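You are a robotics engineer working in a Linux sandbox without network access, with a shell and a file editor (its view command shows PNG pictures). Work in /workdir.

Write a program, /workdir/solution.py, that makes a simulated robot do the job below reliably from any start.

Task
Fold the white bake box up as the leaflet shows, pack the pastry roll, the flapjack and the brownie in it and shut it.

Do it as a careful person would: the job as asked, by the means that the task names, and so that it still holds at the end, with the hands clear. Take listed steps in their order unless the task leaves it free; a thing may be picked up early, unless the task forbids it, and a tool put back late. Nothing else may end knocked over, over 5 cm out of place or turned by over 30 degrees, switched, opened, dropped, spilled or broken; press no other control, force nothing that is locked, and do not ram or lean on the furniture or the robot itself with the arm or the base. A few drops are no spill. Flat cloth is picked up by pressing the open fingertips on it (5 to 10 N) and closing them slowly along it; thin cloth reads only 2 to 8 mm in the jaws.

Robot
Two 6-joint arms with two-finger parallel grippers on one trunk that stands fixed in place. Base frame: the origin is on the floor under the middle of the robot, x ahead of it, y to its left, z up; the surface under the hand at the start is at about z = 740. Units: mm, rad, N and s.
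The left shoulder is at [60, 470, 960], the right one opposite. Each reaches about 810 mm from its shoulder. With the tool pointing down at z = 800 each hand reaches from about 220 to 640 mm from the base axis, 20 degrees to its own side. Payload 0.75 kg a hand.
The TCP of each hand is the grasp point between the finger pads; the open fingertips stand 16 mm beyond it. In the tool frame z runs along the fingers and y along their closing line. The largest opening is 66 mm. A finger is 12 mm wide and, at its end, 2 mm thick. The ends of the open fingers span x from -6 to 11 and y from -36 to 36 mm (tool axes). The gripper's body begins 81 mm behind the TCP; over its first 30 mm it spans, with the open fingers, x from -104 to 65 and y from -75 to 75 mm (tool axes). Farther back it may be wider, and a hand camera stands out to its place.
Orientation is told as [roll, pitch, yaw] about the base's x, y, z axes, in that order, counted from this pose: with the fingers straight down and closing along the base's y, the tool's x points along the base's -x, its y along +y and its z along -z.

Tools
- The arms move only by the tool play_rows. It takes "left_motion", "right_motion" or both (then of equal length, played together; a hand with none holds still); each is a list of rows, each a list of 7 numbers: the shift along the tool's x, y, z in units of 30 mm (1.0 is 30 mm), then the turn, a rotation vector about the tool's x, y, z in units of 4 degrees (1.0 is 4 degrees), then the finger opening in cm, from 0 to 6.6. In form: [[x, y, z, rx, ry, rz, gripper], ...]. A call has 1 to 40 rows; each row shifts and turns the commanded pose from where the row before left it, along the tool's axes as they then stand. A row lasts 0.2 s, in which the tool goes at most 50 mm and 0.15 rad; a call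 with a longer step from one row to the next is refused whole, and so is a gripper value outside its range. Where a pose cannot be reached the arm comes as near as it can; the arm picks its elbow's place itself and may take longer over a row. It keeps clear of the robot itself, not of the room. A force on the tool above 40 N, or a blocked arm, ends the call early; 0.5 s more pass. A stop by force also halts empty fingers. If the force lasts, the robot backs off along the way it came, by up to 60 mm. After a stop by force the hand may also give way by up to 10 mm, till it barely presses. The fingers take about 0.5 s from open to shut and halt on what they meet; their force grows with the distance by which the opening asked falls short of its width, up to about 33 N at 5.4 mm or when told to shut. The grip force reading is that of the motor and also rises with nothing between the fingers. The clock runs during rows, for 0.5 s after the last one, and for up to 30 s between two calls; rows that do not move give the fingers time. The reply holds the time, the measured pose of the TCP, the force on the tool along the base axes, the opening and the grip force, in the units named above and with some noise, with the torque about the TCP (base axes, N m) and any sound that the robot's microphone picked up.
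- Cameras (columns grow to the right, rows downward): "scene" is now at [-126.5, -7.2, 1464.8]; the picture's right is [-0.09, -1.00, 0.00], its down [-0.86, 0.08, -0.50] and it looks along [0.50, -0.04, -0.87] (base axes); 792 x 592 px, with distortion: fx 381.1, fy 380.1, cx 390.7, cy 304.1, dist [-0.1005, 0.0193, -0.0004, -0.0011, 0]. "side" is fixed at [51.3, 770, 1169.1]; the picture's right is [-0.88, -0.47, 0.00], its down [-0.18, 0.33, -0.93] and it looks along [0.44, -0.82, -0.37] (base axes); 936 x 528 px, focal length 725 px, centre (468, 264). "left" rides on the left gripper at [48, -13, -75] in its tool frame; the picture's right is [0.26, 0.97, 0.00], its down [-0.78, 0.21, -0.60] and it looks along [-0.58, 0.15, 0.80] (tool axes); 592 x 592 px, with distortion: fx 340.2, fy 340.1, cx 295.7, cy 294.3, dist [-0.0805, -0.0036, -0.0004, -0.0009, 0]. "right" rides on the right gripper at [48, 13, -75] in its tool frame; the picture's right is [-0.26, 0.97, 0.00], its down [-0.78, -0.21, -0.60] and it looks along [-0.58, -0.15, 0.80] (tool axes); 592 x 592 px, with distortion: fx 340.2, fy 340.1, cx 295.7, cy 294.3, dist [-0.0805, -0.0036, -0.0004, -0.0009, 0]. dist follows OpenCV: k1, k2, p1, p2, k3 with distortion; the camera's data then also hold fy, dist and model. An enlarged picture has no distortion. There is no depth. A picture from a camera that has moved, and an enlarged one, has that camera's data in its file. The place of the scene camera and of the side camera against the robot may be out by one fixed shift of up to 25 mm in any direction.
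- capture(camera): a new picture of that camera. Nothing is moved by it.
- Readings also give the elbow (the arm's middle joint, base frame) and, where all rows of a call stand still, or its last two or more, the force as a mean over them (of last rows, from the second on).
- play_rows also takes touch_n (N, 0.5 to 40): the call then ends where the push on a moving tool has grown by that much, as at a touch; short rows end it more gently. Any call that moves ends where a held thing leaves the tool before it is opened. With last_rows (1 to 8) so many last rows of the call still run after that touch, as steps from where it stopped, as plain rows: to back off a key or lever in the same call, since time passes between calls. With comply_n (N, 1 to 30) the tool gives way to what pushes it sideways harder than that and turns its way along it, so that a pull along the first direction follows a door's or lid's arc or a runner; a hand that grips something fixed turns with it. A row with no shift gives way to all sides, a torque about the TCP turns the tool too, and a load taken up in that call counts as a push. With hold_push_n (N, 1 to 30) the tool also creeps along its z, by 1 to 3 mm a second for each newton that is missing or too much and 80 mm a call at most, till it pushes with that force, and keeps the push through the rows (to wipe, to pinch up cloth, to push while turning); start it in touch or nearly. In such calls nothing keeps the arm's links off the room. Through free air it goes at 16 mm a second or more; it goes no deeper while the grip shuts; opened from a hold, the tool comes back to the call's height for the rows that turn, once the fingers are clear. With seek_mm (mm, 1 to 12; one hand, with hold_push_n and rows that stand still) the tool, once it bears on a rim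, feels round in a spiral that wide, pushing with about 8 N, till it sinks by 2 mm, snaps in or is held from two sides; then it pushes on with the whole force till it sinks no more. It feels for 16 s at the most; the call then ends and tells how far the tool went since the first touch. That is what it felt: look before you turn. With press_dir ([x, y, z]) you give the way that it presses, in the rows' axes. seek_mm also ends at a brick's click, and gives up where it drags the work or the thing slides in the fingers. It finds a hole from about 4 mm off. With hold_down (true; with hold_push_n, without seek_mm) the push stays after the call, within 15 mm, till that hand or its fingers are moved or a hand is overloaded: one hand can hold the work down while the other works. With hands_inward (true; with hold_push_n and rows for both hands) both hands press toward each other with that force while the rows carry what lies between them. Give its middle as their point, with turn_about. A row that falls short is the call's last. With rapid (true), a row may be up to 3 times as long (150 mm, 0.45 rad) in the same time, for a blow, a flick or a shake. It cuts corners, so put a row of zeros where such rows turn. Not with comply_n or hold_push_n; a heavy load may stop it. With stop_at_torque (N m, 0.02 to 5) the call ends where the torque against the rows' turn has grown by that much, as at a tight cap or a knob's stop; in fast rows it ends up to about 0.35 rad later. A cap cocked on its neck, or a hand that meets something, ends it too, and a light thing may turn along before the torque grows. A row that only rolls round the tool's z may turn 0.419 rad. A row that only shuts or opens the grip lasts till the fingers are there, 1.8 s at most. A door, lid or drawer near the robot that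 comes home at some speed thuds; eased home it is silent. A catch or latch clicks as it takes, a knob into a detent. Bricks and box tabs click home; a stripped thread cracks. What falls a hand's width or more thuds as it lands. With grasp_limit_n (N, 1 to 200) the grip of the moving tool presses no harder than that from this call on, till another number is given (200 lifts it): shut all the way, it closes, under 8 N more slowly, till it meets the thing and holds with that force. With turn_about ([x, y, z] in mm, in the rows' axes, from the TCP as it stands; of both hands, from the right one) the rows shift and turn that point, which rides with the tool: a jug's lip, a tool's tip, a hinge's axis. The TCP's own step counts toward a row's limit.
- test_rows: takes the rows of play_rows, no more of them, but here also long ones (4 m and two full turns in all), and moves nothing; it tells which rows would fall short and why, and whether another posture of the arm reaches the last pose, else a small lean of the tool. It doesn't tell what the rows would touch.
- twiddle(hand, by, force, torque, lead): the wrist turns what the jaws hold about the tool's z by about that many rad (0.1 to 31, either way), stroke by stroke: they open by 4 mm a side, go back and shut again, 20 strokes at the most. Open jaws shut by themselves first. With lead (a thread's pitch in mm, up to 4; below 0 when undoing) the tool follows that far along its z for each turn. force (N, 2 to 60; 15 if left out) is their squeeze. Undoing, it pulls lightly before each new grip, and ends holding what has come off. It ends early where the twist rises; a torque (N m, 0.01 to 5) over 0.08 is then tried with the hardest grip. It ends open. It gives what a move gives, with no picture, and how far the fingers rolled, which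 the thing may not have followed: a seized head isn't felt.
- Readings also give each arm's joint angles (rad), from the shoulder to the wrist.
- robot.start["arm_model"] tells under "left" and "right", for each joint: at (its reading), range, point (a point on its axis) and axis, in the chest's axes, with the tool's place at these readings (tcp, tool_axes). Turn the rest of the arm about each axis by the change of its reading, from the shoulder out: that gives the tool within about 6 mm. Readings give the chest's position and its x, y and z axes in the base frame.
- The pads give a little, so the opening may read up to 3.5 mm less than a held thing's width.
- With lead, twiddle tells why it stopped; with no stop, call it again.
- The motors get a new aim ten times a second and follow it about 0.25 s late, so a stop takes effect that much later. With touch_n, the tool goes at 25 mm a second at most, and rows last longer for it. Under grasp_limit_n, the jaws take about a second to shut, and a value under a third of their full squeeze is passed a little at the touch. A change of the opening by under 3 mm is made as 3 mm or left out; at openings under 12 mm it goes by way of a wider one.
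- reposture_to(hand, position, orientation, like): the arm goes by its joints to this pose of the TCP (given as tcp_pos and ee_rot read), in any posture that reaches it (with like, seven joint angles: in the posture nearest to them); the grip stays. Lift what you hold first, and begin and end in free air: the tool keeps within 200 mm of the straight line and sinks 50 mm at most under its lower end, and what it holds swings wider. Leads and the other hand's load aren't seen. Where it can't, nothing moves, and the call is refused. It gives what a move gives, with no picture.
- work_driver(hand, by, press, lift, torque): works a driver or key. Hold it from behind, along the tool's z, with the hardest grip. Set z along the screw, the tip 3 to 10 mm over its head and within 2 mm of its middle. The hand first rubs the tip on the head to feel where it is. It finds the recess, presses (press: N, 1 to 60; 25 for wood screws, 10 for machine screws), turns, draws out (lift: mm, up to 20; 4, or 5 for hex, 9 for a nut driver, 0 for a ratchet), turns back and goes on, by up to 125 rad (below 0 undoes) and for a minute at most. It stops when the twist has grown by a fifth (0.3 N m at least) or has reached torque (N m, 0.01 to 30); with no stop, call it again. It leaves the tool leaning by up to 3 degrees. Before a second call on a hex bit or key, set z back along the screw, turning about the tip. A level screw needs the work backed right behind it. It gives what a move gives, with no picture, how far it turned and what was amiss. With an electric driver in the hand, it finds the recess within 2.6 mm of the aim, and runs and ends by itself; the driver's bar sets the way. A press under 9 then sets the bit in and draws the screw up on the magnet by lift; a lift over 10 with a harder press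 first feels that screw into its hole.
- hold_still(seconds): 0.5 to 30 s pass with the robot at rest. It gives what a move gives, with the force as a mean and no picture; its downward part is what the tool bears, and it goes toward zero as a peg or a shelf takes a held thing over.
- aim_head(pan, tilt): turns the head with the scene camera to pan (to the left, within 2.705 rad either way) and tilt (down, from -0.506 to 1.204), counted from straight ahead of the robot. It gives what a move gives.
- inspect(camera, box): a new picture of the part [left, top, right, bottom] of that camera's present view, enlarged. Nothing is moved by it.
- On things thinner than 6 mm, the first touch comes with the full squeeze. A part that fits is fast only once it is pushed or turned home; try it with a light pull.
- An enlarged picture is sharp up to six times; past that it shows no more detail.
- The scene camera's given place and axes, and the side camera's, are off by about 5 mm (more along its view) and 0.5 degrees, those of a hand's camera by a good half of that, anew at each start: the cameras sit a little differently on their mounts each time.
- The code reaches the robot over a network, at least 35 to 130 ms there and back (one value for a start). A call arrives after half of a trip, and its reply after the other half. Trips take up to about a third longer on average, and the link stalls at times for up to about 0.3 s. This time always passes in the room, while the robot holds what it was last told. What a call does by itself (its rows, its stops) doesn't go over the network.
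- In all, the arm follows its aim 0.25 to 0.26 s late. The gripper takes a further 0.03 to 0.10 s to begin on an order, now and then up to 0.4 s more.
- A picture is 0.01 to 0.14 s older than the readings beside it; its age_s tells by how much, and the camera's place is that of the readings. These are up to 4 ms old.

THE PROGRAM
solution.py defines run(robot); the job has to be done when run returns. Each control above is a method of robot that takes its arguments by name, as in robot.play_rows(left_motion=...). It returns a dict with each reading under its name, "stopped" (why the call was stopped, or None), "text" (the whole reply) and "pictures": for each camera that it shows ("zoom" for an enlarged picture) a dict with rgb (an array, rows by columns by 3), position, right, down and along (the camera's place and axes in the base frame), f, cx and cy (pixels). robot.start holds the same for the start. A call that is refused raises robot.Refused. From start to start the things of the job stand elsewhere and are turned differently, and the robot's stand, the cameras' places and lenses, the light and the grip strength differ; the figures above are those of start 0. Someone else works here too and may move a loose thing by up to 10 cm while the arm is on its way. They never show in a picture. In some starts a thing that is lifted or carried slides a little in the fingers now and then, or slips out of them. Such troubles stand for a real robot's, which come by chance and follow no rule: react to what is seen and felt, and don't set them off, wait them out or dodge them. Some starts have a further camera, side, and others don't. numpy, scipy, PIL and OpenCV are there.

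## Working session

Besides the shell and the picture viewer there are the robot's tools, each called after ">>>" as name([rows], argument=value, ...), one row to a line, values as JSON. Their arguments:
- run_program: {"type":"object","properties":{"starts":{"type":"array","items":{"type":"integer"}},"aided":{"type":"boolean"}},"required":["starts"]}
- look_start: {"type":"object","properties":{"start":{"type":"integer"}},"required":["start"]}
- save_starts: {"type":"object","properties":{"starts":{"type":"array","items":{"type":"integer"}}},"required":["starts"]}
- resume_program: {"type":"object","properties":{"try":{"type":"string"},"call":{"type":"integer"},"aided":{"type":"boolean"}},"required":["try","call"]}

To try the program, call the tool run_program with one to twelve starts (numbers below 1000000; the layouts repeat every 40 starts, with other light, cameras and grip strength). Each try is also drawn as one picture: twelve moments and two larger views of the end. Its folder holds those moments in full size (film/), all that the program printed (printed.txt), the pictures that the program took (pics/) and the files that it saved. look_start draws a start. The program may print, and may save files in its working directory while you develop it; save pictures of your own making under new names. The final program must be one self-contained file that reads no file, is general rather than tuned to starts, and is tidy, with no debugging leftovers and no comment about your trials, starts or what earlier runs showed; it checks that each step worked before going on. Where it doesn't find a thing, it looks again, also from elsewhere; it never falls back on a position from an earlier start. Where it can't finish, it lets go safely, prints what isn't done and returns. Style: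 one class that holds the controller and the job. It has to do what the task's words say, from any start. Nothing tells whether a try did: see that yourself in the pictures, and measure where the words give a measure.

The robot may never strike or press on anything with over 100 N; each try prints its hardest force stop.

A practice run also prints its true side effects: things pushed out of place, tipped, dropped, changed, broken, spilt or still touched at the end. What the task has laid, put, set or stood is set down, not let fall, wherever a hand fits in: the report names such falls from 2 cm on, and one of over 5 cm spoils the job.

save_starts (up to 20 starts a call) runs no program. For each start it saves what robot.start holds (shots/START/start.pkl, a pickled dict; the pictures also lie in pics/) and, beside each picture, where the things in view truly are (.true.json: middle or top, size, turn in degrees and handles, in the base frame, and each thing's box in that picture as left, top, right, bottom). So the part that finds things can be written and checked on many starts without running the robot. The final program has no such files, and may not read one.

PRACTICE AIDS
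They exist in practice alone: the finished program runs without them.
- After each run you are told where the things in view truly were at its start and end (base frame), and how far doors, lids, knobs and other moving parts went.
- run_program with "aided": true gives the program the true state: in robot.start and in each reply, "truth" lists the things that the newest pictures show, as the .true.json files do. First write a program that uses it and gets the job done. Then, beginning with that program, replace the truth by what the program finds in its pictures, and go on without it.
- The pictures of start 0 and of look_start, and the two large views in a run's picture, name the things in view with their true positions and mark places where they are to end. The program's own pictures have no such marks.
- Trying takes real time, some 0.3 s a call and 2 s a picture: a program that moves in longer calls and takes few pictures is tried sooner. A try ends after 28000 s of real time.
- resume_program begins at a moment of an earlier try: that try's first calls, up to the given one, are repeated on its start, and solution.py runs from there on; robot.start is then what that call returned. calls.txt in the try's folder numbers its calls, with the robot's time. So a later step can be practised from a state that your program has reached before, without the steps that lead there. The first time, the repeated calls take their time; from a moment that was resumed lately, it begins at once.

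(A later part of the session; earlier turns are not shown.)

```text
truly, at the end (base frame, mm): white bake box middle [359.0, -136.0, 741.0], turned -162.0 degrees; pastry roll middle [304.0, -154.0, 757.0], turned -71.0 degrees; white bake box inside top [359.0, -137.0, 743.0], turned -162.0 degrees; flapjack middle [414.0, -119.0, 754.0], turned -70.0 degrees; brownie middle [363.0, -146.0, 755.0], turned -72.0 degrees; orange t-shirt middle [584.0, 454.0, 775.0], its own corners (two of the hem, then the upper outer ends) [[644.0, 479.0, 741.0], [593.0, 431.0, 741.0], [478.0, 465.0, 741.0], [559.0, 493.0, 741.0]], the middle of its top edge [568.0, 475.0, 817.0], 17% lying open; white bake box right back ear middle [321.0, -223.0, 767.0], turned to 89.5 degrees (shut 90.0, open 0.0); white bake box back wall middle [382.0, -207.0, 767.0], turned to 87.6 degrees (shut 90.0, open 0.0); baking sheet middle [499.0, 169.0, 744.0], turned -72.0 degrees; white bake box right lid wing middle [277.0, -167.0, 772.0], turned to 88.3 degrees (shut 90.0, open 0.0); white bake box right side middle [272.0, -164.0, 767.0], turned to 89.4 degrees (shut 90.0, open 0.0); lens cloth middle [537.0, -876.0, 756.0], its own corners [[509.0, -801.0, 741.0], [518.0, -882.0, 741.0], [602.0, -992.0, 741.0], [479.0, -902.0, 741.0]], 24% lying open
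truly, parts that move: white bake box right front ear turns from 90 (shut) to 0 (open) degrees: -0 at the start, -6.6 to 143.5 on the way, 89.6 at the end; white bake box right side turns from 90 (shut) to 0 (open) degrees: 0 at the start, 0 to 139.1 on the way, 89.4 at the end; white bake box front wall turns from 90 (shut) to 0 (open) degrees: -0 at the start, -1.9 to 93 on the way, 89.5 at the end; white bake box wall top turns from 90 (shut) to 0 (open) degrees: -0 at the start, -0.1 to 89.7 on the way, 85.2 at the end; white bake box right back ear turns from 90 (shut) to 0 (open) degrees: 0 at the start, -6.7 to 152.4 on the way, 89.5 at the end; white bake box inner wall turns from 90 (shut) to 0 (open) degrees: -0 at the start, -1.3 to 121.9 on the way, 94 at the end; white bake box back wall turns from 90 (shut) to 0 (open) degrees: -0 at the start, -0.7 to 90.5 on the way, 87.6 at the end; white bake box right lid wing turns from 90 (shut) to 0 (open) degrees: 0 at the start, 0 to 154.4 on the way, 88.3 at the end
ended at step 19 call 954 time 2170.3

start 85: the program ran to its end; ended at 2270 s after 946 calls; force stops 1, the hardest at 40 N; side effects: none; picture: runs/090_start85/film.png
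truly, at the start (base frame, mm): white bake box middle [401.0, -108.0, 741.0], turned 160.0 degrees; pastry roll middle [442.0, 200.0, 758.0], turned -71.0 degrees; white bake box inside top [401.0, -110.0, 743.0], turned 160.0 degrees; flapjack middle [369.0, 180.0, 755.0], turned -80.0 degrees; brownie middle [294.0, 160.0, 756.0], turned -67.0 degrees; baking sheet middle [369.0, 180.0, 744.0], turned -75.0 degrees; white bake box right front ear middle [326.0, 26.0, 741.0], turned to -0.0 degrees (shut 90.0, open 0.0); white bake box right side middle [292.0, -68.0, 741.0], turned to 0.0 degrees (shut 90.0, open 0.0); white bake box right back ear middle [257.0, -161.0, 741.0], turned to 0.0 degrees (shut 90.0, open 0.0); white bake box inner wall middle [456.0, 39.0, 741.0], turned to -0.0 degrees (shut 90.0, open 0.0); white bake box wall top middle [446.0, 12.0, 741.0], turned to -0.0 degrees (shut 90.0, open 0.0); white bake box front wall middle [436.0, -15.0, 741.0], turned to -0.0 degrees (shut 90.0, open 0.0); white bake box back wall middle [367.0, -202.0, 741.0], turned to -0.0 degrees (shut 90.0, open 0.0); white bake box right lid wing middle [233.0, -256.0, 741.0], turned to 0.0 degrees (shut 90.0, open 0.0); white bake box lid middle [334.0, -291.0, 741.0], turned to 0.0 degrees (shut 90.0, open 0.0); white bake box left side middle [511.0, -149.0, 741.0], turned to 0.0 degrees (shut 90.0, open 0.0)
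truly, at the end (base frame, mm): white bake box middle [352.0, -136.0, 741.0], turned -161.0 degrees; pastry roll middle [299.0, -160.0, 757.0], turned -67.0 degrees; white bake box inside top [352.0, -138.0, 743.0], turned -161.0 degrees; flapjack middle [405.0, -124.0, 754.0], turned -71.0 degrees; brownie middle [357.0, -148.0, 755.0], turned -71.0 degrees; orange t-shirt middle [534.0, 504.0, 775.0], its own corners (two of the hem, then the upper outer ends) [[594.0, 528.0, 741.0], [543.0, 481.0, 741.0], [428.0, 515.0, 741.0], [510.0, 543.0, 741.0]], the middle of its top edge [518.0, 525.0, 817.0], 17% lying open; lens cloth middle [487.0, -826.0, 756.0], its own corners [[459.0, -752.0, 741.0], [467.0, -833.0, 741.0], [551.0, -942.0, 741.0], [429.0, -852.0, 741.0]], 24% lying open; white bake box right back ear middle [316.0, -224.0, 767.0], turned to 89.4 degrees (shut 90.0, open 0.0); baking sheet middle [369.0, 180.0, 744.0], turned -75.0 degrees; white bake box back wall middle [377.0, -207.0, 767.0], turned to 87.3 degrees (shut 90.0, open 0.0); white bake box right lid wing middle [271.0, -168.0, 776.0], turned to 90.0 degrees (shut 90.0, open 0.0); white bake box right side middle [265.0, -167.0, 767.0], turned to 89.1 degrees (shut 90.0, open 0.0); white bake box left back ear middle [435.0, -182.0, 767.0], turned to 89.4 degrees (shut 90.0, open 0.0)
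truly, parts that move: white bake box right front ear turns from 90 (shut) to 0 (open) degrees: -0 at the start, -7.1 to 141.5 on the way, 89.6 at the end; white bake box right side turns from 90 (shut) to 0 (open) degrees: 0 at the start, 0 to 139.7 on the way, 89.1 at the end; white bake box right back ear turns from 90 (shut) to 0 (open) degrees: 0 at the start, -7.3 to 151.7 on the way, 89.4 at the end; white bake box inner wall turns from 90 (shut) to 0 (open) degrees: -0 at the start, -0 to 108.7 on the way, 91.5 at the end; white bake box wall top turns from 90 (shut) to 0 (open) degrees: -0 at the start, -0.5 to 90.4 on the way, 87.7 at the end; white bake box front wall turns from 90 (shut) to 0 (open) degrees: -0 at the start, -0.9 to 96.3 on the way, 89.4 at the end; white bake box back wall turns from 90 (shut) to 0 (open) degrees: -0 at the start, -0.6 to 90.5 on the way, 87.3 at the end; white bake box right lid wing turns from 90 (shut) to 0 (open) degrees: 0 at the start, 0 to 153.9 on the way, 90 at the end
[426] trying again, as stopped in row 3 (left hand): the force on the tool passed its limit at 40 N (the readings are from after the stop); the commanded pose is now the measured one
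ended at step 19 call 946 time 2266.1

start 86: the program ran to its end; ended at 2422 s after 1010 calls; force stops 0; side effects: none; picture: runs/090_start86/film.png
truly, at the start (base frame, mm): white bake box middle [416.0, -116.0, 741.0], turned -164.0 degrees; pastry roll middle [324.0, 270.0, 758.0], turned 80.0 degrees; white bake box inside top [416.0, -118.0, 743.0], turned -164.0 degrees; flapjack middle [396.0, 252.0, 755.0], turned 71.0 degrees; brownie middle [472.0, 234.0, 756.0], turned 84.0 degrees; baking sheet middle [396.0, 252.0, 744.0], turned 76.0 degrees; white bake box right side middle [303.0, -147.0, 741.0], turned to 0.0 degrees (shut 90.0, open 0.0); white bake box right front ear middle [276.0, -51.0, 741.0], turned to -0.0 degrees (shut 90.0, open 0.0); white bake box front wall middle [389.0, -20.0, 741.0], turned to -0.0 degrees (shut 90.0, open 0.0); white bake box right back ear middle [330.0, -243.0, 741.0], turned to 0.0 degrees (shut 90.0, open 0.0); white bake box wall top middle [381.0, 8.0, 741.0], turned to -0.0 degrees (shut 90.0, open 0.0); white bake box back wall middle [443.0, -212.0, 741.0], turned to -0.0 degrees (shut 90.0, open 0.0); white bake box inner wall middle [374.0, 35.0, 741.0], turned to -0.0 degrees (shut 90.0, open 0.0); white bake box left side middle [529.0, -85.0, 741.0], turned to 0.0 degrees (shut 90.0, open 0.0); white bake box left front ear middle [502.0, 12.0, 741.0], turned to -0.0 degrees (shut 90.0, open 0.0); white bake box right lid wing middle [367.0, -335.0, 741.0], turned to 0.0 degrees (shut 90.0, open 0.0)
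truly, at the end (base frame, mm): white bake box middle [368.0, -135.0, 741.0], turned -163.0 degrees; pastry roll middle [315.0, -154.0, 757.0], turned 109.0 degrees; white bake box inside top [369.0, -137.0, 743.0], turned -163.0 degrees; flapjack middle [425.0, -123.0, 754.0], turned 108.0 degrees; brownie middle [377.0, -153.0, 755.0], turned 18.0 degrees; orange t-shirt middle [534.0, 604.0, 775.0], its own corners (two of the hem, then the upper outer ends) [[594.0, 628.0, 741.0], [543.0, 581.0, 741.0], [428.0, 615.0, 741.0], [510.0, 643.0, 741.0]], the middle of its top edge [518.0, 625.0, 817.0], 17% lying open; lens cloth middle [487.0, -726.0, 756.0], its own corners [[459.0, -652.0, 741.0], [467.0, -733.0, 741.0], [551.0, -842.0, 741.0], [429.0, -752.0, 741.0]], 24% lying open; baking sheet middle [396.0, 252.0, 744.0], turned 76.0 degrees; white bake box right back ear middle [329.0, -222.0, 767.0], turned to 89.5 degrees (shut 90.0, open 0.0); white bake box back wall middle [391.0, -207.0, 767.0], turned to 87.6 degrees (shut 90.0, open 0.0); white bake box right lid wing middle [287.0, -166.0, 772.0], turned to 90.0 degrees (shut 90.0, open 0.0); white bake box right side middle [281.0, -163.0, 767.0], turned to 89.4 degrees (shut 90.0, open 0.0)
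truly, parts that move: white bake box right side turns from 90 (shut) to 0 (open) degrees: 0 at the start, 0 to 140.7 on the way, 89.4 at the end; white bake box right front ear turns from 90 (shut) to 0 (open) degrees: -0 at the start, -9.3 to 141.8 on the way, 89.6 at the end; white bake box front wall turns from 90 (shut) to 0 (open) degrees: -0 at the start, -0.3 to 95 on the way, 89.4 at the end; white bake box right back ear turns from 90 (shut) to 0 (open) degrees: 0 at the start, -9.5 to 152.6 on the way, 89.5 at the end; white bake box wall top turns from 90 (shut) to 0 (open) degrees: -0 at the start, -0.5 to 96.3 on the way, 89 at the end; white bake box back wall turns from 90 (shut) to 0 (open) degrees: -0 at the start, -1 to 90.5 on the way, 87.6 at the end; white bake box inner wall turns from 90 (shut) to 0 (open) degrees: -0 at the start, -0 to 108.9 on the way, 90.2 at the end; white bake box left side turns from 90 (shut) to 0 (open) degrees: 0 at the start, 0 to 137.1 on the way, 89.4 at the end
ended at step 19 call 1010 time 2422.2

start 87: the program ran to its end; ended at 2293 s after 986 calls; force stops 0; side effects: none; picture: runs/090_start87/film.png
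truly, at the start (base frame, mm): white bake box middle [437.0, -79.0, 741.0], turned 153.0 degrees; pastry roll middle [352.0, 209.0, 758.0], turned 114.0 degrees; white bake box inside top [436.0, -80.0, 743.0], turned 153.0 degrees; flapjack middle [422.0, 235.0, 755.0], turned 105.0 degrees; brownie middle [495.0, 262.0, 756.0], turned 118.0 degrees; white bake box right side middle [333.0, -26.0, 741.0], turned to 0.0 degrees (shut 90.0, open 0.0); white bake box right back ear middle [288.0, -114.0, 741.0], turned to 0.0 degrees (shut 90.0, open 0.0); baking sheet middle [422.0, 235.0, 744.0], turned 110.0 degrees; white bake box back wall middle [392.0, -168.0, 741.0], turned to -0.0 degrees (shut 90.0, open 0.0); white bake box right front ear middle [378.0, 63.0, 741.0], turned to -0.0 degrees (shut 90.0, open 0.0); white bake box front wall middle [482.0, 10.0, 741.0], turned to -0.0 degrees (shut 90.0, open 0.0); white bake box right lid wing middle [252.0, -206.0, 741.0], turned to 0.0 degrees (shut 90.0, open 0.0); white bake box wall top middle [495.0, 36.0, 741.0], turned to -0.0 degrees (shut 90.0, open 0.0); orange t-shirt middle [584.0, 554.0, 775.0], its own corners (two of the hem, then the upper outer ends) [[644.0, 578.0, 741.0], [593.0, 531.0, 741.0], [478.0, 565.0, 741.0], [560.0, 593.0, 741.0]], the middle of its top edge [568.0, 575.0, 817.0], 17% lying open; white bake box lid middle [349.0, -252.0, 741.0], turned to 0.0 degrees (shut 90.0, open 0.0); white bake box inner wall middle [508.0, 61.0, 741.0], turned to -0.0 degrees (shut 90.0, open 0.0)
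truly, at the end (base frame, mm): white bake box middle [368.0, -138.0, 741.0], turned -160.0 degrees; pastry roll middle [316.0, -165.0, 757.0], turned 115.0 degrees; white bake box inside top [369.0, -140.0, 743.0], turned -160.0 degrees; flapjack middle [421.0, -122.0, 754.0], turned 111.0 degrees; brownie middle [373.0, -148.0, 755.0], turned 110.0 degrees; orange t-shirt middle [584.0, 554.0, 775.0], its own corners (two of the hem, then the upper outer ends) [[644.0, 578.0, 741.0], [593.0, 531.0, 741.0], [478.0, 565.0, 741.0], [560.0, 593.0, 741.0]], the middle of its top edge [568.0, 575.0, 817.0], 17% lying open; baking sheet middle [422.0, 235.0, 744.0], turned 110.0 degrees; lens cloth middle [537.0, -776.0, 756.0], its own corners [[509.0, -702.0, 741.0], [517.0, -783.0, 741.0], [601.0, -892.0, 741.0], [479.0, -802.0, 741.0]], 24% lying open; white bake box right back ear middle [332.0, -226.0, 767.0], turned to 89.5 degrees (shut 90.0, open 0.0); white bake box back wall middle [393.0, -209.0, 767.0], turned to 87.6 degrees (shut 90.0, open 0.0); white bake box right lid wing middle [287.0, -171.0, 772.0], turned to 90.2 degrees (shut 90.0, open 0.0); white bake box right side middle [281.0, -169.0, 767.0], turned to 89.4 degrees (shut 90.0, open 0.0)
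truly, parts that move: white bake box right side turns from 90 (shut) to 0 (open) degrees: 0 at the start, 0 to 139.9 on the way, 89.4 at the end; white bake box right back ear turns from 90 (shut) to 0 (open) degrees: 0 at the start, -7.7 to 152.9 on the way, 89.5 at the end; white bake box back wall turns from 90 (shut) to 0 (open) degrees: -0 at the start, -0.9 to 90.5 on the way, 87.6 at the end; white bake box right front ear turns from 90 (shut) to 0 (open) degrees: -0 at the start, -7.5 to 142.1 on the way, 89.6 at the end; white bake box front wall turns from 90 (shut) to 0 (open) degrees: -0 at the start, -1.1 to 94.5 on the way, 89.4 at the end; white bake box right lid wing turns from 90 (shut) to 0 (open) degrees: 0 at the start, 0 to 152.9 on the way, 90.2 at the end; white bake box wall top turns from 90 (shut) to 0 (open) degrees: -0 at the start, -0.4 to 97.4 on the way, 88.9 at the end; white bake box lid turns from 90 (shut) to 0 (open) degrees: 0 at the start, -0.4 to 93.2 on the way, 93.2 at the end
ended at step 19 call 986 time 2292.6
```

```bash
cd /workdir; awk '/pack the flapjack/{f=1} f' runs/090_start105/log.txt | cut -c1-200 | head -120
```

```text
[835] === 16 pack the flapjack t=1802
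[836]   bakes pa -40,-6,-1 (err -0,-3,0) fl 299,208,-42 (err -1,-5,-2) br 237,251,64 (err 1,-4,1)
[836]   truly pa -39,-6,-1 fl 302,208,-40 br 238,252,-27
[836] * try (pack)
[839]     ~swing<travel: box 360,-136,18 err 1,-3,-0.4 | l 309,231,85 lag 3,-1,0 w60 g0
[840]     ~put: box 360,-136,18 err 1,-3,-0.4 | l 309,231,57 lag 0,1,1 w60 g0
[845]     ~put: box 360,-136,18 err 1,-3,-0.4 | l 299,208,15 lag 0,-1,-0 w60 g0
[846]     ~squeeze<put: box 360,-136,18 err 1,-3,-0.4 | l 299,208,15 lag 1,-2,-0 w45 g0
[847]     ~put: box 360,-136,18 err 1,-3,-0.4 | l 299,208,13 lag 1,-2,1 w45 g0
[848]     ~squeeze<put: box 360,-136,18 err 1,-3,-0.4 | l 299,208,13 lag 1,-2,1 w40 g5
[849]   STOP stopped in row 4 (left hand): the held thing left the tool; the commanded pose is now the measured one
[851]     ~set_down<put: box 360,-136,18 err 1,-3,-0.4 | l 299,206,47 lag -2,1,-4 w0 g7
[851] TROUBLE stopped in row 4 (left hand): the held thing left the tool; the commanded pose is now the measured one
[853]     ~squeeze<withdraw: box 360,-136,18 err 1,-3,-0.4 | l 297,209,38 lag 1,-1,1 w10 g0
[855]     ~squeeze<withdraw: box 360,-136,18 err 1,-3,-0.4 | r -185,-382,209 lag 0,-1,-0 w66 g0
[856]     ~rise<park: box 360,-136,18 err 1,-3,-0.4 | l 297,209,110 lag 0,-2,3 w10 g0
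[859]     ~swing<park: box 360,-136,18 err 1,-3,-0.3 | l 154,622,210 lag 3,-1,5 w66 g0
[861]   look   .96/.96: box 360,-136,18 err 1,-3,-0.3
[862]   bakes pa -41,-7,0 (err -1,-4,1) fl 301,207,-42 (err 0,-5,-0) br 234,252,64 (err -2,-4,1)
[862]   truly pa -39,-6,-1 fl 303,208,-42 br 238,252,-27
[862] * try (pack)
[865]     ~swing<travel: box 360,-136,18 err 1,-3,-0.4 | l 310,230,85 lag 0,-1,-1 w60 g0
[866]     ~put: box 360,-136,18 err 1,-3,-0.4 | l 310,230,57 lag -0,-1,-0 w60 g0
[871]     ~put: box 360,-136,18 err 1,-3,-0.4 | l 301,207,15 lag -1,1,-1 w60 g0
[872]     ~squeeze<put: box 360,-136,18 err 1,-3,-0.4 | l 301,207,15 lag 0,-1,-1 w44 g0
[873]     ~put: box 360,-136,18 err 1,-3,-0.4 | l 301,207,13 lag 0,-1,1 w44 g0
[874]     ~squeeze<put: box 360,-136,18 err 1,-3,-0.4 | l 301,207,13 lag 0,-2,1 w40 g4
[875]   STOP stopped in row 4 (left hand): the held thing left the tool; the commanded pose is now the measured one
[877]     ~set_down<put: box 360,-136,18 err 1,-3,-0.4 | l 301,206,52 lag -0,0,-2 w0 g0
[877] TROUBLE stopped in row 4 (left hand): the held thing left the tool; the commanded pose is now the measured one
[879]     ~squeeze<withdraw: box 360,-136,18 err 1,-3,-0.4 | l 300,207,45 lag 2,-1,4 w10 g0
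[881]     ~squeeze<withdraw: box 360,-136,18 err 1,-3,-0.4 | r -184,-382,209 lag 0,0,0 w66 g0
[882]     ~rise<park: box 360,-136,18 err 1,-3,-0.4 | l 300,207,110 lag 1,-0,0 w10 g0
[885]     ~swing<park: box 360,-136,18 err 1,-3,-0.3 | l 154,622,210 lag 2,-0,4 w66 g0
[887]   look   .96/.96: box 360,-136,18 err 1,-3,-0.3
[888]   bakes pa -41,-7,1 (err -1,-4,1) fl 304,205,-42 (err -0,-5,-0) br 237,252,64 (err 2,-4,0)
[888]   truly pa -39,-6,-1 fl 307,205,-42 br 238,252,-27
[888] * try (pack)
[891]     ~swing<travel: box 360,-136,18 err 1,-3,-0.4 | l 314,229,85 lag 1,1,-1 w60 g0
[892]     ~put: box 360,-136,18 err 1,-3,-0.4 | l 314,229,57 lag 2,0,3 w60 g0
[897]     ~put: box 360,-136,18 err 1,-3,-0.4 | l 304,205,15 lag 0,1,0 w60 g0
[898]     ~squeeze<put: box 360,-136,18 err 1,-3,-0.4 | l 304,205,15 lag 1,-1,0 w45 g0
[899]     ~put: box 360,-136,18 err 1,-3,-0.4 | l 304,205,13 lag 1,-1,2 w45 g0
[900]     ~squeeze<put: box 360,-136,18 err 1,-3,-0.4 | l 304,205,13 lag 1,-1,2 w40 g3
[901]   STOP stopped in row 4 (left hand): the held thing left the tool; the commanded pose is now the measured one
[903]     ~set_down<put: box 360,-136,18 err 1,-3,-0.4 | l 303,206,48 lag -0,0,-1 w0 g0
[903] TROUBLE stopped in row 4 (left hand): the held thing left the tool; the commanded pose is now the measured one
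[905]     ~squeeze<withdraw: box 360,-136,18 err 1,-3,-0.4 | l 302,208,41 lag -1,1,-2 w10 g0
[907]     ~squeeze<withdraw: box 360,-136,18 err 1,-3,-0.4 | r -184,-382,210 lag 0,0,-0 w66 g0
[908]     ~rise<park: box 360,-136,18 err 1,-3,-0.4 | l 302,208,110 lag 1,1,2 w10 g0
[911]     ~swing<park: box 360,-136,18 err 1,-3,-0.3 | l 154,622,210 lag -1,0,1 w66 g0
[913]   look   .96/.96: box 360,-136,18 err 1,-3,-0.3
[914]   bakes pa -39,-6,0 (err 1,-3,1) fl 306,204,-42 (err 0,-5,-0) br 234,252,65 (err -2,-4,1)
[914]   truly pa -39,-6,-1 fl 309,205,-42 br 238,252,-27
[914] * try (pack)
[917]     ~swing<travel: box 360,-136,18 err 1,-3,-0.4 | l 316,227,85 lag 1,-1,-1 w60 g0
[918]     ~put: box 360,-136,18 err 1,-3,-0.4 | l 316,227,57 lag -1,0,-1 w60 g0
[920]     ~put: box 360,-136,18 err 1,-3,-0.4 | l 308,206,15 lag 1,1,-1 w60 g0
[921]     ~squeeze<put: box 360,-136,18 err 1,-3,-0.4 | l 308,206,15 lag 1,-1,-0 w45 g0
[922]     ~put: box 360,-136,18 err 1,-3,-0.4 | l 308,206,13 lag 1,-1,2 w45 g0
[923]     ~squeeze<put: box 360,-136,18 err 1,-3,-0.4 | l 308,206,13 lag 2,-1,2 w40 g4
[924]   STOP stopped in row 4 (left hand): the held thing left the tool; the commanded pose is now the measured one
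[926]     ~set_down<put: box 360,-136,18 err 1,-3,-0.4 | l 308,207,45 lag 0,1,-1 w0 g1
[926] TROUBLE stopped in row 4 (left hand): the held thing left the tool; the commanded pose is now the measured one
[928]     ~squeeze<withdraw: box 360,-136,18 err 1,-3,-0.4 | l 307,209,38 lag -1,1,-3 w10 g0
[930]     ~squeeze<withdraw: box 360,-136,18 err 1,-3,-0.4 | r -183,-382,212 lag -0,-0,-0 w66 g0
[931]     ~rise<park: box 360,-136,18 err 1,-3,-0.4 | l 307,209,110 lag 0,-1,3 w10 g0
[934]     ~swing<park: box 360,-136,18 err 1,-3,-0.3 | l 154,621,210 lag -1,0,3 w66 g0
[936]   look   .96/.96: box 360,-136,18 err 1,-3,-0.2
[937]   bakes pa -40,-6,1 (err 1,-3,1) fl 308,203,-42 (err -1,-4,-0) br 234,252,65 (err -2,-4,1)
[937]   truly pa -39,-6,-1 fl 311,203,-42 br 238,252,-27
[937] * try (pack)
[940]     ~swing<travel: box 360,-136,18 err 1,-3,-0.3 | l 318,227,85 lag -1,-0,0 w60 g0
[941]     ~put: box 360,-136,18 err 1,-3,-0.3 | l 318,227,57 lag -3,1,-1 w60 g0
[946]     ~put: box 360,-136,18 err 1,-3,-0.3 | l 309,203,15 lag -1,2,-0 w60 g0
[947]     ~squeeze<put: box 360,-136,18 err 1,-3,-0.3 | l 309,203,15 lag -0,-0,0 w44 g0
[948]     ~put: box 360,-136,18 err 1,-3,-0.3 | l 309,203,13 lag -0,-0,2 w44 g0
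[949]     ~squeeze<put: box 360,-136,18 err 1,-3,-0.3 | l 309,203,13 lag -0,-1,2 w40 g3
[950]   STOP stopped in row 4 (left hand): the held thing left the tool; the commanded pose is now the measured one
[952]     ~set_down<put: box 360,-136,18 err 1,-3,-0.3 | l 309,204,52 lag -0,-0,-1 w0 g0
[952] TROUBLE stopped in row 4 (left hand): the held thing left the tool; the commanded pose is now the measured one
[954]     ~squeeze<withdraw: box 360,-136,18 err 1,-3,-0.3 | l 308,205,46 lag 2,-1,5 w10 g0
[956]     ~squeeze<withdraw: box 360,-136,18 err 1,-3,-0.3 | r -183,-383,214 lag 0,0,0 w66 g0
[957]     ~rise<park: box 360,-136,18 err 1,-3,-0.3 | l 308,205,110 lag 2,-1,3 w10 g0
[960]     ~swing<park: box 360,-136,18 err 1,-3,-0.2 | l 154,621,210 lag 1,0,6 w66 g0
[962]   look   .97/.97: box 360,-136,18 err 1,-3,-0.3
[963]   bakes pa -41,-7,1 (err -1,-4,1) fl 310,202,-41 (err -1,-5,-0) br 234,252,65 (err -2,-5,1)
[963]   truly pa -39,-6,-1 fl 313,202,-41 br 238,252,-27
[963] * try (pack)
[966]     ~swing<travel: box 360,-136,18 err 1,-3,-0.4 | l 319,226,85 lag 0,1,-2 w60 g0
[967]     ~put: box 360,-136,18 err 1,-3,-0.4 | l 319,226,57 lag 1,1,2 w60 g0
[970]     ~put: box 360,-136,18 err 1,-3,-0.4 | l 310,202,15 lag 1,1,-0 w60 g0
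[971]     ~squeeze<put: box 360,-136,18 err 1,-3,-0.4 | l 310,202,15 lag 2,-0,-1 w45 g0
[972]     ~put: box 360,-136,18 err 1,-3,-0.4 | l 310,202,13 lag 2,-0,1 w45 g0
[973]     ~squeeze<put: box 360,-136,18 err 1,-3,-0.4 | l 310,202,13 lag 2,-0,-1 w40 g3
[974]   STOP stopped in row 4 (left hand): the held thing left the tool; the commanded pose is now the measured one
[976]     ~set_down<put: box 360,-136,18 err 1,-3,-0.4 | l 312,202,48 lag -0,0,-1 w0 g6
[976] TROUBLE stopped in row 4 (left hand): the held thing left the tool; the commanded pose is now the measured one
[978]     ~squeeze<withdraw: box 360,-136,18 err 1,-3,-0.4 | l 309,205,38 lag 1,0,1 w10 g0
[980]     ~squeeze<withdraw: box 360,-136,18 err 1,-3,-0.4 | r -182,-383,215 lag -0,-0,-0 w66 g0
[981]     ~rise<park: box 360,-136,18 err 1,-3,-0.4 | l 309,205,110 lag 2,-0,3 w10 g0
[984]     ~swing<park: box 360,-136,18 err 1,-3,-0.3 | l 154,622,210 lag 0,1,4 w66 g0
[986]   look   .96/.97: box 360,-136,18 err 1,-3,-0.3
[987]   bakes pa -39,-6,-1 (err 2,-3,-0) fl 314,199,-41 (err -0,-5,0) br 233,252,65 (err -2,-4,1)
[987]   truly pa -39,-6,-1 fl 317,200,-42 br 238,252,-27
[987] * try (pack)
[989]     ~swing<travel: box 360,-136,18 err 1,-3,-0.4 | l 320,225,85 lag -1,2,-2 w60 g0
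[990]     ~put: box 360,-136,18 err 1,-3,-0.4 | l 320,225,59 lag 0,1,0 w60 g0
[992]     ~put: box 360,-136,18 err 1,-3,-0.4 | l 315,200,17 lag -0,2,0 w60 g0
[993]     ~squeeze<put: box 360,-136,18 err 1,-3,-0.4 | l 315,200,17 lag 0,1,-0 w44 g0
[994]     ~put: box 360,-136,18 err 1,-3,-0.4 | l 315,200,13 lag 0,1,2 w44 g0
[995]     ~squeeze<put: box 360,-136,18 err 1,-3,-0.4 | l 315,200,13 lag 0,0,2 w40 g5
[996]     ~swivel<put: box 360,-136,18 err 1,-3,-0.4 | l 301,215,13 lag 2,-0,5 w39 g5
[997]     ~squeeze<swivel: box 360,-136,18 err 1,-3,-0.4 | l 301,215,13 lag 2,-0,5 w48 g0
[998]     ~swivel<put: box 360,-136,18 err 1,-3,-0.4 | l 301,215,73 lag 1,2,1 w60 g0
[999]     ~rise<park: box 360,-136,18 err 1,-3,-0.4 | l 301,215,110 lag 1,1,2 w60 g0
[1001]     ~swing<park: box 360,-136,18 err 1,-3,-0.3 | l 154,622,210 lag 1,0,3 w66 g0
[1003]   look   .96/.96: box 360,-136,18 err 1,-3,-0.3
[1004]   bakes pa -39,-6,-1 (err 1,-3,-0) fl 300,213,-7 (err -1,-5,-0) br 228,252,66 (err -2,-5,1)
[1004]   truly pa -39,-6,-1 fl 303,214,-7 br 232,252,-26
```

```bash
cd /workdir && for s in 103 82; do echo "=== $s"; awk '/lock the front wall/{f=1} /fold the right wing/{f=0} f' runs/090_start$s/log.txt | grep -v "swing<\|rise<\|look" | cut -c1-190 | tail -32; done
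```

```text
=== 103
[448]     ~press_over<<genexpr>: box 368,-120,0 err -2,-1,-0.5 TILT3 fr95 to32 in23 ba3 LFE115 RS82 RFE133 | l -37,58,56 lag 6,2,3 w58 g0
[449]     ~press_over<<genexpr>: box 368,-120,0 err -2,-1,-0.5 fr92 to49 in29 ba0 LFE105 RFE100 | l -36,61,50 lag 5,-0,3 w43 g3
[450]     ~press_over<<genexpr>: box 368,-120,0 err -2,-1,-0.5 in47 LFE101 RFE96 | l -37,64,45 lag 5,-1,6 w30 g6
[451]     ~press_over<<genexpr>: box 368,-120,0 err -2,-1,-0.5 to36 in36 LFE93 RS83 RFE93 | l -37,58,49 lag 1,-0,2 w64 g0
[452]     ~press_over<<genexpr>: box 368,-120,0 err -2,-1,-0.5 fr84 to48 in50 LFE88 RFE89 | l -36,62,49 lag 1,1,-2 w45 g3
[453]     ~press_over<<genexpr>: box 368,-120,0 err -2,-1,-0.5 fr88 to36 in96 | l -37,65,45 lag 1,2,-6 w32 g4
[455]     ~press_over<<genexpr>: box 368,-120,0 err -2,-1,-0.5 to44 in111 RS87 | l -37,59,41 lag -5,8,-22 w34 g1
[456]     ~press_over<<genexpr>: box 368,-120,0 err -2,-1,-0.5 to43 | l -38,58,31 lag -3,4,-14 w34 g0
[457]     ~fold_over: box 368,-120,0 err -2,-1,-0.5 in114 | l -38,61,20 lag -2,1,-8 w29 g1
[458]     ~fold_over: box 368,-120,0 err -2,-1,-0.5 fr91 to57 in122 LFE90 | l -38,70,12 lag -1,0,-2 w8 g20
[459]     ~push<ease_pinch: box 368,-120,-0 err -3,-1,-0.4 | l -38,71,12 lag -1,0,-3 w8 g19
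[460]     ~squeeze<ease_pinch: box 368,-120,-0 err -3,-1,-0.4 to59 in120 | l -38,71,12 lag -1,0,-2 w9 g8
[461]     ~rise: box 369,-120,-0 err -3,-1,-0.5 LS88 | r -0,-99,80 lag -1,-1,-0 w56 g0
[462]     ~: box 369,-120,-0 err -4,-1,-0.4 | r 66,72,75 lag 1,1,1 w0 g16
[463]     ~descend<land: box 369,-120,-0 err -4,-1,-0.4 TILT1 | r 66,72,62 lag -1,2,2 w0 g16
[467]     ~land<bear_down: box 369,-120,-0 err -3,-1,-0.2 TILT1 | r 66,72,54 lag 0,0,2 w0 g16
[468]     ~push<bear_down: box 369,-120,-0 err -3,-1,-0.2 TILT1 to62 in117 | r 66,72,54 lag 0,0,2 w0 g16
[469]     ~push<bear_down: box 369,-120,-1 err -3,-1,0.3 TILT1 to64 in115 | r 66,72,54 lag -0,0,2 w0 g16
[470]     ~push<bear_down: box 369,-119,-1 err -3,-2,0.2 TILT1 to75 in105 RS89 | r 66,72,54 lag -0,-0,0 w0 g15
[471]   <> heard: click, click
[471]   STOP stopped in row 1 (right hand): the force on the tool passed its limit at 40 N (the readings are from after the stop); the commanded pose is now the measured one
[473] REFUSED reposture_to it found no way there; nothing moved
[473]     ~push<bear_down: box 369,-120,-1 err -3,-1,0.1 TILT1 to80 in100 | r 64,72,55 lag 0,0,0 w0 g0
[475]     ~: box 369,-120,-1 err -3,-1,0.1 TILT1 | r 66,-50,80 lag 2,2,2 w0 g0
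[476]     ~: box 369,-119,-1 err -3,-2,0.3 | l -38,72,12 lag 0,-1,1 w45 g0
[477]     ~rise: box 369,-119,-1 err -3,-2,0.3 | l -38,72,120 lag 2,-2,17 w45 g0
[485] * try (fold_front)
[491]     ~descend<land: box 369,-119,-1 err -4,-1,-0.6 | r -0,69,62 lag -0,0,-0 w0 g16
[493]     ~land<bear_down: box 369,-119,-1 err -4,-1,-0.6 | r -0,69,54 lag -0,0,-1 w0 g15
[494]     ~push<bear_down: box 369,-119,-1 err -4,-1,-0.6 | r -0,69,54 lag -0,-0,-1 w0 g16
[495]     ~push<bear_down: box 369,-119,-1 err -4,-1,-0.6 | r -0,69,54 lag -0,-1,-1 w0 g15
[496] = end: box 369,-119,-1 err -4,-1,-0.6 fr90 to80(90) in99(90) LS89 LFE90 LBE90 RS89 RFE90 RBE90
=== 82
[487]     ~fold_over: box 360,-121,-1 err 3,-0,0.4 | l -37,159,55 lag -1,2,-2 w56 g0
[491]     ~fold_over: box 360,-121,-1 err 3,-0,0.5 fr82 to17 LFE88 RFE88 | l -37,97,59 lag 2,0,1 w58 g0
[492]     ~press_over<<genexpr>: box 360,-122,-1 err 3,0,0.4 TILT3 fr93 to38 in21 ba3 LFE112 RS80 RFE110 | l -37,58,56 lag 4,1,3 w58 g0
[493]     ~press_over<<genexpr>: box 360,-121,-1 err 3,-0,0.5 fr87 to48 in45 ba-0 LFE92 RFE92 | l -36,61,50 lag 3,1,-2 w42 g2
[494]     ~press_over<<genexpr>: box 360,-121,-1 err 3,-0,0.5 to39 in83 LFE89 RS83 RFE89 | l -37,64,45 lag 4,1,-1 w27 g4
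[496]     ~press_over<<genexpr>: box 360,-121,-1 err 3,-1,0.4 fr89 to43 in112 RS86 | l -37,59,41 lag -5,8,-23 w34 g1
[497]     ~press_over<<genexpr>: box 360,-121,-1 err 3,-1,0.4 to41 | l -38,58,31 lag -4,4,-14 w34 g0
[498]     ~fold_over: box 360,-121,-1 err 3,-1,0.4 in115 | l -38,61,20 lag -3,-0,-8 w29 g1
[499]     ~fold_over: box 360,-121,-1 err 3,-0,0.5 to56 in123 | l -38,71,12 lag -3,0,-4 w8 g30
[500]     ~push<ease_pinch: box 360,-121,-1 err 3,-0,0.5 | l -38,70,12 lag -3,0,-4 w8 g30
[501]     ~squeeze<ease_pinch: box 360,-121,-1 err 3,-0,0.5 to59 in121 | l -38,70,12 lag -3,-0,-4 w9 g11
[502]     ~rise: box 363,-121,-1 err -0,-1,0.6 LS88 | r -1,-100,80 lag 0,-1,-0 w56 g0
[503]     ~: box 363,-120,-1 err -0,-1,0.5 | r 66,72,75 lag -2,2,1 w0 g26
[504]     ~descend<land: box 363,-120,-1 err -1,-1,0.5 | r 66,72,62 lag -2,2,0 w0 g25
[508]     ~land<bear_down: box 362,-121,-1 err 0,-1,0.6 TILT1 | r 66,72,54 lag 0,2,2 w0 g26
[509]     ~push<bear_down: box 362,-120,-1 err 1,-1,0.6 TILT1 to60 | r 66,72,54 lag 0,1,2 w0 g25
[510]     ~push<bear_down: box 362,-120,-1 err 1,-1,0.7 TILT1 in119 | r 66,72,54 lag 0,1,2 w0 g25
[511]   STOP stopped in row 1 (right hand): the force on the tool passed its limit at 40 N (the readings are from after the stop); the commanded pose is now the measured one
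[513]     ~push<bear_down: box 362,-120,-1 err 1,-1,0.9 to77 in103 RS89 | r 64,74,55 lag -0,0,-0 w0 g0
[515]     ~descend<land: box 362,-120,-1 err 1,-1,0.9 | r 66,67,62 lag 0,2,2 w0 g0
[518]     ~land<bear_down: box 362,-120,-1 err 1,-1,0.9 | r 66,67,54 lag -0,-1,0 w0 g0
[519]   <> heard: click, click
[519]     ~push<bear_down: box 362,-120,-1 err 1,-1,0.9 to80 in100 | r 66,67,54 lag -0,-1,-0 w0 g0
[521]     ~: box 362,-120,-1 err 1,-1,0.9 | r 66,-50,80 lag 0,2,-2 w0 g0
[522]     ~: box 362,-120,-1 err 1,-1,0.9 | l -38,73,9 lag -0,0,-1 w45 g0
[523]     ~rise: box 362,-120,-1 err 1,-1,0.9 | l -38,73,120 lag 1,-1,2 w45 g0
[531] * try (fold_front)
[537]     ~descend<land: box 362,-120,-1 err 2,-1,0.2 | r -0,69,62 lag -1,1,1 w0 g26
[541]     ~land<bear_down: box 362,-120,-1 err 2,-1,0.2 | r 0,70,54 lag -1,0,-1 w0 g26
[542]     ~push<bear_down: box 362,-120,-1 err 2,-1,0.2 | r -0,69,54 lag -1,0,-1 w0 g26
[543]     ~push<bear_down: box 362,-120,-1 err 2,-1,0.2 to81 in98 | r -0,69,54 lag -1,0,-1 w0 g26
[544] = end: box 362,-120,-1 err 2,-1,0.2 fr90 to82(90) in97(90) LS89 LFE90 LBE90 RS89 RFE90 RBE89
```

```bash
cd /workdir && for s in 103 82 85 84 80 81 109; do echo "=== $s"; awk '/raise the front wall/{f=1} /ease_pinch/{if(f)exit} f' runs/090_start$s/log.txt | grep "= end\|press_over\|~fold_over\|lift_front\|STOP\|TROUBLE" | grep -v "land<\|descend<\|rise<\|swing<" | sed 's/box [-0-9,]* err//; s/<<genexpr>//' | cut -c1-150 | tail -13; done; cat dev/topstat.py | head -30
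```

```text
=== 103
[419] = end:  -4,-1,-0.5 LS79 LBE90 RS82 RFE84 RBE90
[445]     ~fold_over:  -2,-1,-0.5 | l -37,158,55 lag 0,1,-4 w56 g0
[447]     ~fold_over:  -2,-1,-0.5 fr83 LFE88 RFE88 | l -37,97,59 lag 3,2,1 w58 g0
[448]     ~press_over:  -2,-1,-0.5 TILT3 fr95 to32 in23 ba3 LFE115 RS82 RFE133 | l -37,58,56 lag 6,2,3 w58 g0
[449]     ~press_over:  -2,-1,-0.5 fr92 to49 in29 ba0 LFE105 RFE100 | l -36,61,50 lag 5,-0,3 w43 g3
[450]     ~press_over:  -2,-1,-0.5 in47 LFE101 RFE96 | l -37,64,45 lag 5,-1,6 w30 g6
[451]     ~press_over:  -2,-1,-0.5 to36 in36 LFE93 RS83 RFE93 | l -37,58,49 lag 1,-0,2 w64 g0
[452]     ~press_over:  -2,-1,-0.5 fr84 to48 in50 LFE88 RFE89 | l -36,62,49 lag 1,1,-2 w45 g3
[453]     ~press_over:  -2,-1,-0.5 fr88 to36 in96 | l -37,65,45 lag 1,2,-6 w32 g4
[455]     ~press_over:  -2,-1,-0.5 to44 in111 RS87 | l -37,59,41 lag -5,8,-22 w34 g1
[456]     ~press_over:  -2,-1,-0.5 to43 | l -38,58,31 lag -3,4,-14 w34 g0
[457]     ~fold_over:  -2,-1,-0.5 in114 | l -38,61,20 lag -2,1,-8 w29 g1
[458]     ~fold_over:  -2,-1,-0.5 fr91 to57 in122 LFE90 | l -38,70,12 lag -1,0,-2 w8 g20
=== 82
[446]     ~lift_front:  2,1,0.4 | l -18,164,30 lag -0,2,-0 w61 g0
[450]     ~lift_front:  2,1,0.4 fr85 to23 in14 LFE89 RS81 RFE88 | l -18,51,88 lag 4,1,2 w46 g0
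[452]     ~lift_front:  2,0,0.4 fr48 to16 in10 LFE84 RFE83 | l -17,131,106 lag 0,-0,-0 w46 g0
[462] = end:  3,1,0.4 LS82 LBE90 RS81 RBE89
[487]     ~fold_over:  3,-0,0.4 | l -37,159,55 lag -1,2,-2 w56 g0
[491]     ~fold_over:  3,-0,0.5 fr82 to17 LFE88 RFE88 | l -37,97,59 lag 2,0,1 w58 g0
[492]     ~press_over:  3,0,0.4 TILT3 fr93 to38 in21 ba3 LFE112 RS80 RFE110 | l -37,58,56 lag 4,1,3 w58 g0
[493]     ~press_over:  3,-0,0.5 fr87 to48 in45 ba-0 LFE92 RFE92 | l -36,61,50 lag 3,1,-2 w42 g2
[494]     ~press_over:  3,-0,0.5 to39 in83 LFE89 RS83 RFE89 | l -37,64,45 lag 4,1,-1 w27 g4
[496]     ~press_over:  3,-1,0.4 fr89 to43 in112 RS86 | l -37,59,41 lag -5,8,-23 w34 g1
[497]     ~press_over:  3,-1,0.4 to41 | l -38,58,31 lag -4,4,-14 w34 g0
[498]     ~fold_over:  3,-1,0.4 in115 | l -38,61,20 lag -3,-0,-8 w29 g1
[499]     ~fold_over:  3,-0,0.5 to56 in123 | l -38,71,12 lag -3,0,-4 w8 g30
=== 85
[422]     ~press_over:  8,-5,-0.4 fr87 to86 LFE113 RS92 RFE112 | l -37,64,45 lag 4,1,2 w30 g4
[424]   STOP stopped in row 3 (left hand): the force on the tool passed its limit at 40 N (the readings are from after the stop); the commanded pose i
[426]     ~press_over:  8,-5,-0.6 to88 in11 LFE108 RFE106 | l -32,62,50 lag -0,-0,-0 w30 g1
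[426] TROUBLE stopped in row 3 (left hand): the force on the tool passed its limit at 40 N (the readings are from after the stop); the commanded pose 
[466]     ~fold_over:  8,-5,-0.4 | l -37,148,55 lag 1,2,0 w56 g0
[470]     ~fold_over:  8,-5,-0.5 fr68 LFE84 RFE85 | l -37,97,59 lag 1,1,-0 w59 g0
[471]     ~press_over:  8,-5,-0.5 TILT1 fr88 to57 LFE97 RFE94 | l -37,58,56 lag 1,2,1 w59 g0
[472]     ~press_over:  8,-5,-0.6 fr81 to88 in14 LFE91 RS89 RFE89 | l -36,61,50 lag 2,4,-7 w42 g2
[473]     ~press_over:  8,-5,-0.5 fr83 to71 in57 LFE89 | l -37,64,45 lag 2,2,-6 w29 g6
[475]     ~press_over:  8,-5,-0.4 fr88 to85 in75 | l -37,59,41 lag -6,11,-25 w34 g1
[476]     ~press_over:  8,-5,-0.4 to83 in72 | l -38,58,31 lag -4,6,-15 w34 g1
[477]     ~fold_over:  8,-5,-0.4 in74 | l -38,61,20 lag -4,1,-6 w29 g0
[478]     ~fold_over:  8,-5,-0.5 to70 in109 | l -38,71,12 lag -4,-1,0 w10 g21
=== 84
[411]     ~lift_front:  1,-1,-0.1 | l -18,163,30 lag -1,3,-3 w60 g0
[415]     ~lift_front:  1,-1,-0.1 fr85 to27 in16 LS81 LFE88 RFE88 | l -18,51,88 lag 6,1,2 w46 g0
[417]     ~lift_front:  1,-2,-0.2 fr48 to18 in12 LFE82 RFE85 | l -17,131,106 lag -1,3,-1 w46 g0
[427] = end:  3,-2,0.1 LS81 LBE89 RS82 RBE90
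[452]     ~fold_over:  3,-2,0.2 | l -37,156,55 lag -2,4,-2 w56 g0
[456]     ~fold_over:  2,-2,0.3 fr82 LFE88 RFE88 | l -37,97,59 lag 3,2,-4 w59 g0
[457]     ~press_over:  2,-2,0.3 fr93 to39 in22 LFE106 RFE111 | l -37,58,56 lag 5,3,-2 w59 g0
[458]     ~press_over:  2,-2,0.3 fr88 to47 in52 LFE95 RFE92 | l -36,61,50 lag 4,2,-4 w42 g3
[459]     ~press_over:  2,-2,0.3 to44 in89 LFE90 RS84 RFE90 | l -37,64,45 lag 4,3,-6 w28 g4
[461]     ~press_over:  2,-2,0.3 fr90 to47 in114 RS87 | l -37,59,41 lag -5,11,-27 w33 g1
[462]     ~press_over:  2,-2,0.3 to44 in111 | l -38,58,31 lag -4,7,-17 w33 g1
[463]     ~fold_over:  2,-3,0.3 in114 | l -38,61,20 lag -3,2,-12 w28 g1
[464]     ~fold_over:  2,-2,0.3 to57 in122 | l -38,70,12 lag -3,1,-5 w8 g33
=== 80
[400]     ~lift_front:  -4,-0,-0.0 | l -18,163,30 lag -2,-0,1 w60 g0
[404]     ~lift_front:  -4,-0,-0.0 fr88 to23 in4 LS82 LFE89 RS82 RFE89 | l -18,51,88 lag 3,2,0 w46 g0
[406]     ~lift_front:  -4,-0,-0.0 fr50 to17 in2 LFE81 RFE83 | l -17,131,106 lag 2,-2,-0 w46 g0
[416] = end:  -3,0,0.0 LBE90 RS82 RBE90
[442]     ~fold_over:  -3,-0,-0.2 | l -37,160,55 lag -1,-0,-0 w56 g0
[446]     ~fold_over:  -3,-0,-0.2 fr84 LFE88 RS82 RFE88 | l -37,97,59 lag 3,3,-2 w59 g0
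[447]     ~press_over:  -3,-0,-0.2 TILT3 fr94 to47 in10 ba3 LFE118 RFE127 | l -37,58,56 lag 4,4,0 w59 g0
[448]     ~press_over:  -3,-0,-0.2 fr85 to83 in13 ba-0 LFE96 RS88 RFE95 | l -36,61,50 lag 3,5,-4 w42 g2
[449]     ~press_over:  -3,-0,-0.2 to72 in60 LFE89 RS90 RFE89 | l -37,64,45 lag 3,4,-7 w28 g6
[451]     ~press_over:  -3,-1,-0.3 fr88 to84 in78 | l -37,59,41 lag -4,12,-26 w34 g0
[452]     ~press_over:  -3,-1,-0.3 to82 in74 | l -38,58,31 lag -3,8,-15 w34 g1
[453]     ~fold_over:  -3,-1,-0.3 | l -38,61,20 lag -2,1,-6 w28 g0
[454]     ~fold_over:  -4,-0,-0.2 fr90 to69 in111 | l -38,70,12 lag -0,1,1 w8 g28
=== 81
[416]     ~lift_front:  -3,-4,-0.6 fr44 to26 in2 LFE82 RFE83 | l -17,131,106 lag -1,-1,4 w46 g0
[426] = end:  -1,-4,-0.5 LBE90 RS82 RBE90
[452]     ~fold_over:  0,-5,-0.6 | l -37,162,55 lag -1,0,-1 w56 g0
[456]     ~fold_over:  0,-5,-0.7 fr78 to31 LFE87 RS82 RFE87 | l -37,97,59 lag 2,3,-1 w59 g0
[457]     ~press_over:  0,-5,-0.7 TILT1 fr92 to51 in8 LFE102 RFE104 | l -37,58,56 lag 5,3,0 w59 g0
[458]     ~press_over:  0,-5,-0.7 fr84 to88 in13 LFE89 RS89 RFE89 | l -36,61,50 lag 3,4,-8 w42 g2
[459]   STOP stopped in row 2 (left hand): the held thing left the tool; the commanded pose is now the measured one
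[463]     ~press_over:  0,-5,-0.7 fr89 to97 in61 | l -37,64,45 lag -2,7,-20 w27 g3
[465]     ~press_over:  0,-5,-0.7 | l -37,59,41 lag -6,10,-25 w34 g1
[466]     ~press_over:  0,-5,-0.7 in58 | l -38,58,31 lag -5,6,-17 w33 g1
[467]     ~fold_over:  0,-5,-0.6 in61 | l -38,61,20 lag -4,2,-9 w28 g1
[468]     ~fold_over:  0,-5,-0.7 TILT1 to76 in94 | l -38,70,12 lag -4,-2,1 w16 g22
[470]     ~fold_over:  0,-5,-0.7 to71 in109 | l -38,70,12 lag -4,1,-1 w8 g29
=== 109
[391]     ~fold_over:  -4,1,-0.3 fr85 LFE89 RS82 RFE89 | l -37,97,59 lag 3,2,-2 w59 g0
[392]     ~press_over:  -4,1,-0.3 TILT3 fr94 to47 in10 ba3 LFE120 RFE126 | l -37,58,56 lag 5,3,1 w59 g0
[393]     ~press_over:  -4,1,-0.3 fr92 to52 in24 ba0 LFE107 RFE105 | l -36,61,50 lag 5,-0,3 w42 g2
[394]     ~press_over:  -4,1,-0.3 in39 LFE105 RS84 | l -37,64,45 lag 5,-2,6 w30 g7
[395]     ~press_over:  -4,1,-0.3 fr91 to43 in27 LFE94 RFE94 | l -37,58,49 lag 2,-2,2 w64 g0
[396]     ~press_over:  -4,1,-0.3 fr87 to58 in34 LFE91 RFE92 | l -36,62,49 lag 2,1,-2 w44 g2
[397]     ~press_over:  -4,1,-0.3 fr89 to97 in62 RS90 RFE90 | l -37,65,45 lag -1,8,-20 w30 g3
[399]     ~press_over:  -4,1,-0.3 in59 | l -37,59,41 lag -4,10,-24 w33 g1
[400]     ~press_over:  -4,1,-0.3 to95 in55 | l -38,58,31 lag -2,5,-14 w33 g1
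[401]     ~fold_over:  -4,1,-0.3 in60 | l -38,61,20 lag -1,2,-7 w28 g2
[402]     ~fold_over:  -4,1,-0.3 to82 in85 | l -38,70,12 lag -1,-3,2 w19 g22
[404]     ~fold_over:  -4,-0,-0.3 to76 in95 RS88 | l -38,70,12 lag -1,-1,2 w16 g20
[406]     ~fold_over:  -4,-1,-0.2 to71 in110 | l -38,70,12 lag -0,3,0 w8 g28
import re,glob,sys
for r in sorted(sum((glob.glob(f'/workdir/runs/{p}_*') for p in sys.argv[1:]),[])):
    try: L=open(r+'/log.txt').read()
    except: continue
    m=re.search(r'=== 9 (.*?)=== 10 (.*?)(=== 11|$)',L,re.S)
    if not m: continue
    s=r.split('/')[-1]; to=inn=0; pk=None
    for l in m.group(1).split('\n'):
        a=re.search(r' to(-?\d+)',l); b=re.search(r' in(-?\d+)',l)
        if a: to=int(a.group(1))
        if b: inn=int(b.group(1))
        if 'land<pry' in l: pk=[0,0]; e0=int(re.search(r'err -?\d+,(-?\d+)',l).group(1)) if 'err' in l else 0
        if pk and '~pry' in l:
            pk=[max(pk[0],to),max(pk[1],inn)]; e=re.search(r'err -?\d+,(-?\d+)',l); e1=int(e.group(1)) if e else 0
        if pk and 'look' in l:
            est=re.search(r' to-?\d*\((\d+)\)',l); s+=f' | peak {pk[0]}/{pk[1]} rest {to}/{inn} est {est.group(1) if est else to} slid {e1-e0}'; pk=None
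        if '~raise_front' in l and ' fr' in l and '51,88' in l: s+=f" || fr{re.search(r' fr(-?[0-9]+)',l).group(1)} {to}/{inn}"
    ii=[int(x) for x in re.findall(r' in(\d+)',m.group(2))]; tt=[int(x) for x in re.findall(r' to(\d+)',m.group(2))]
    print(s,'=>',max(ii or [0]),'POOR' if max(ii or [0])>115 else '')
```

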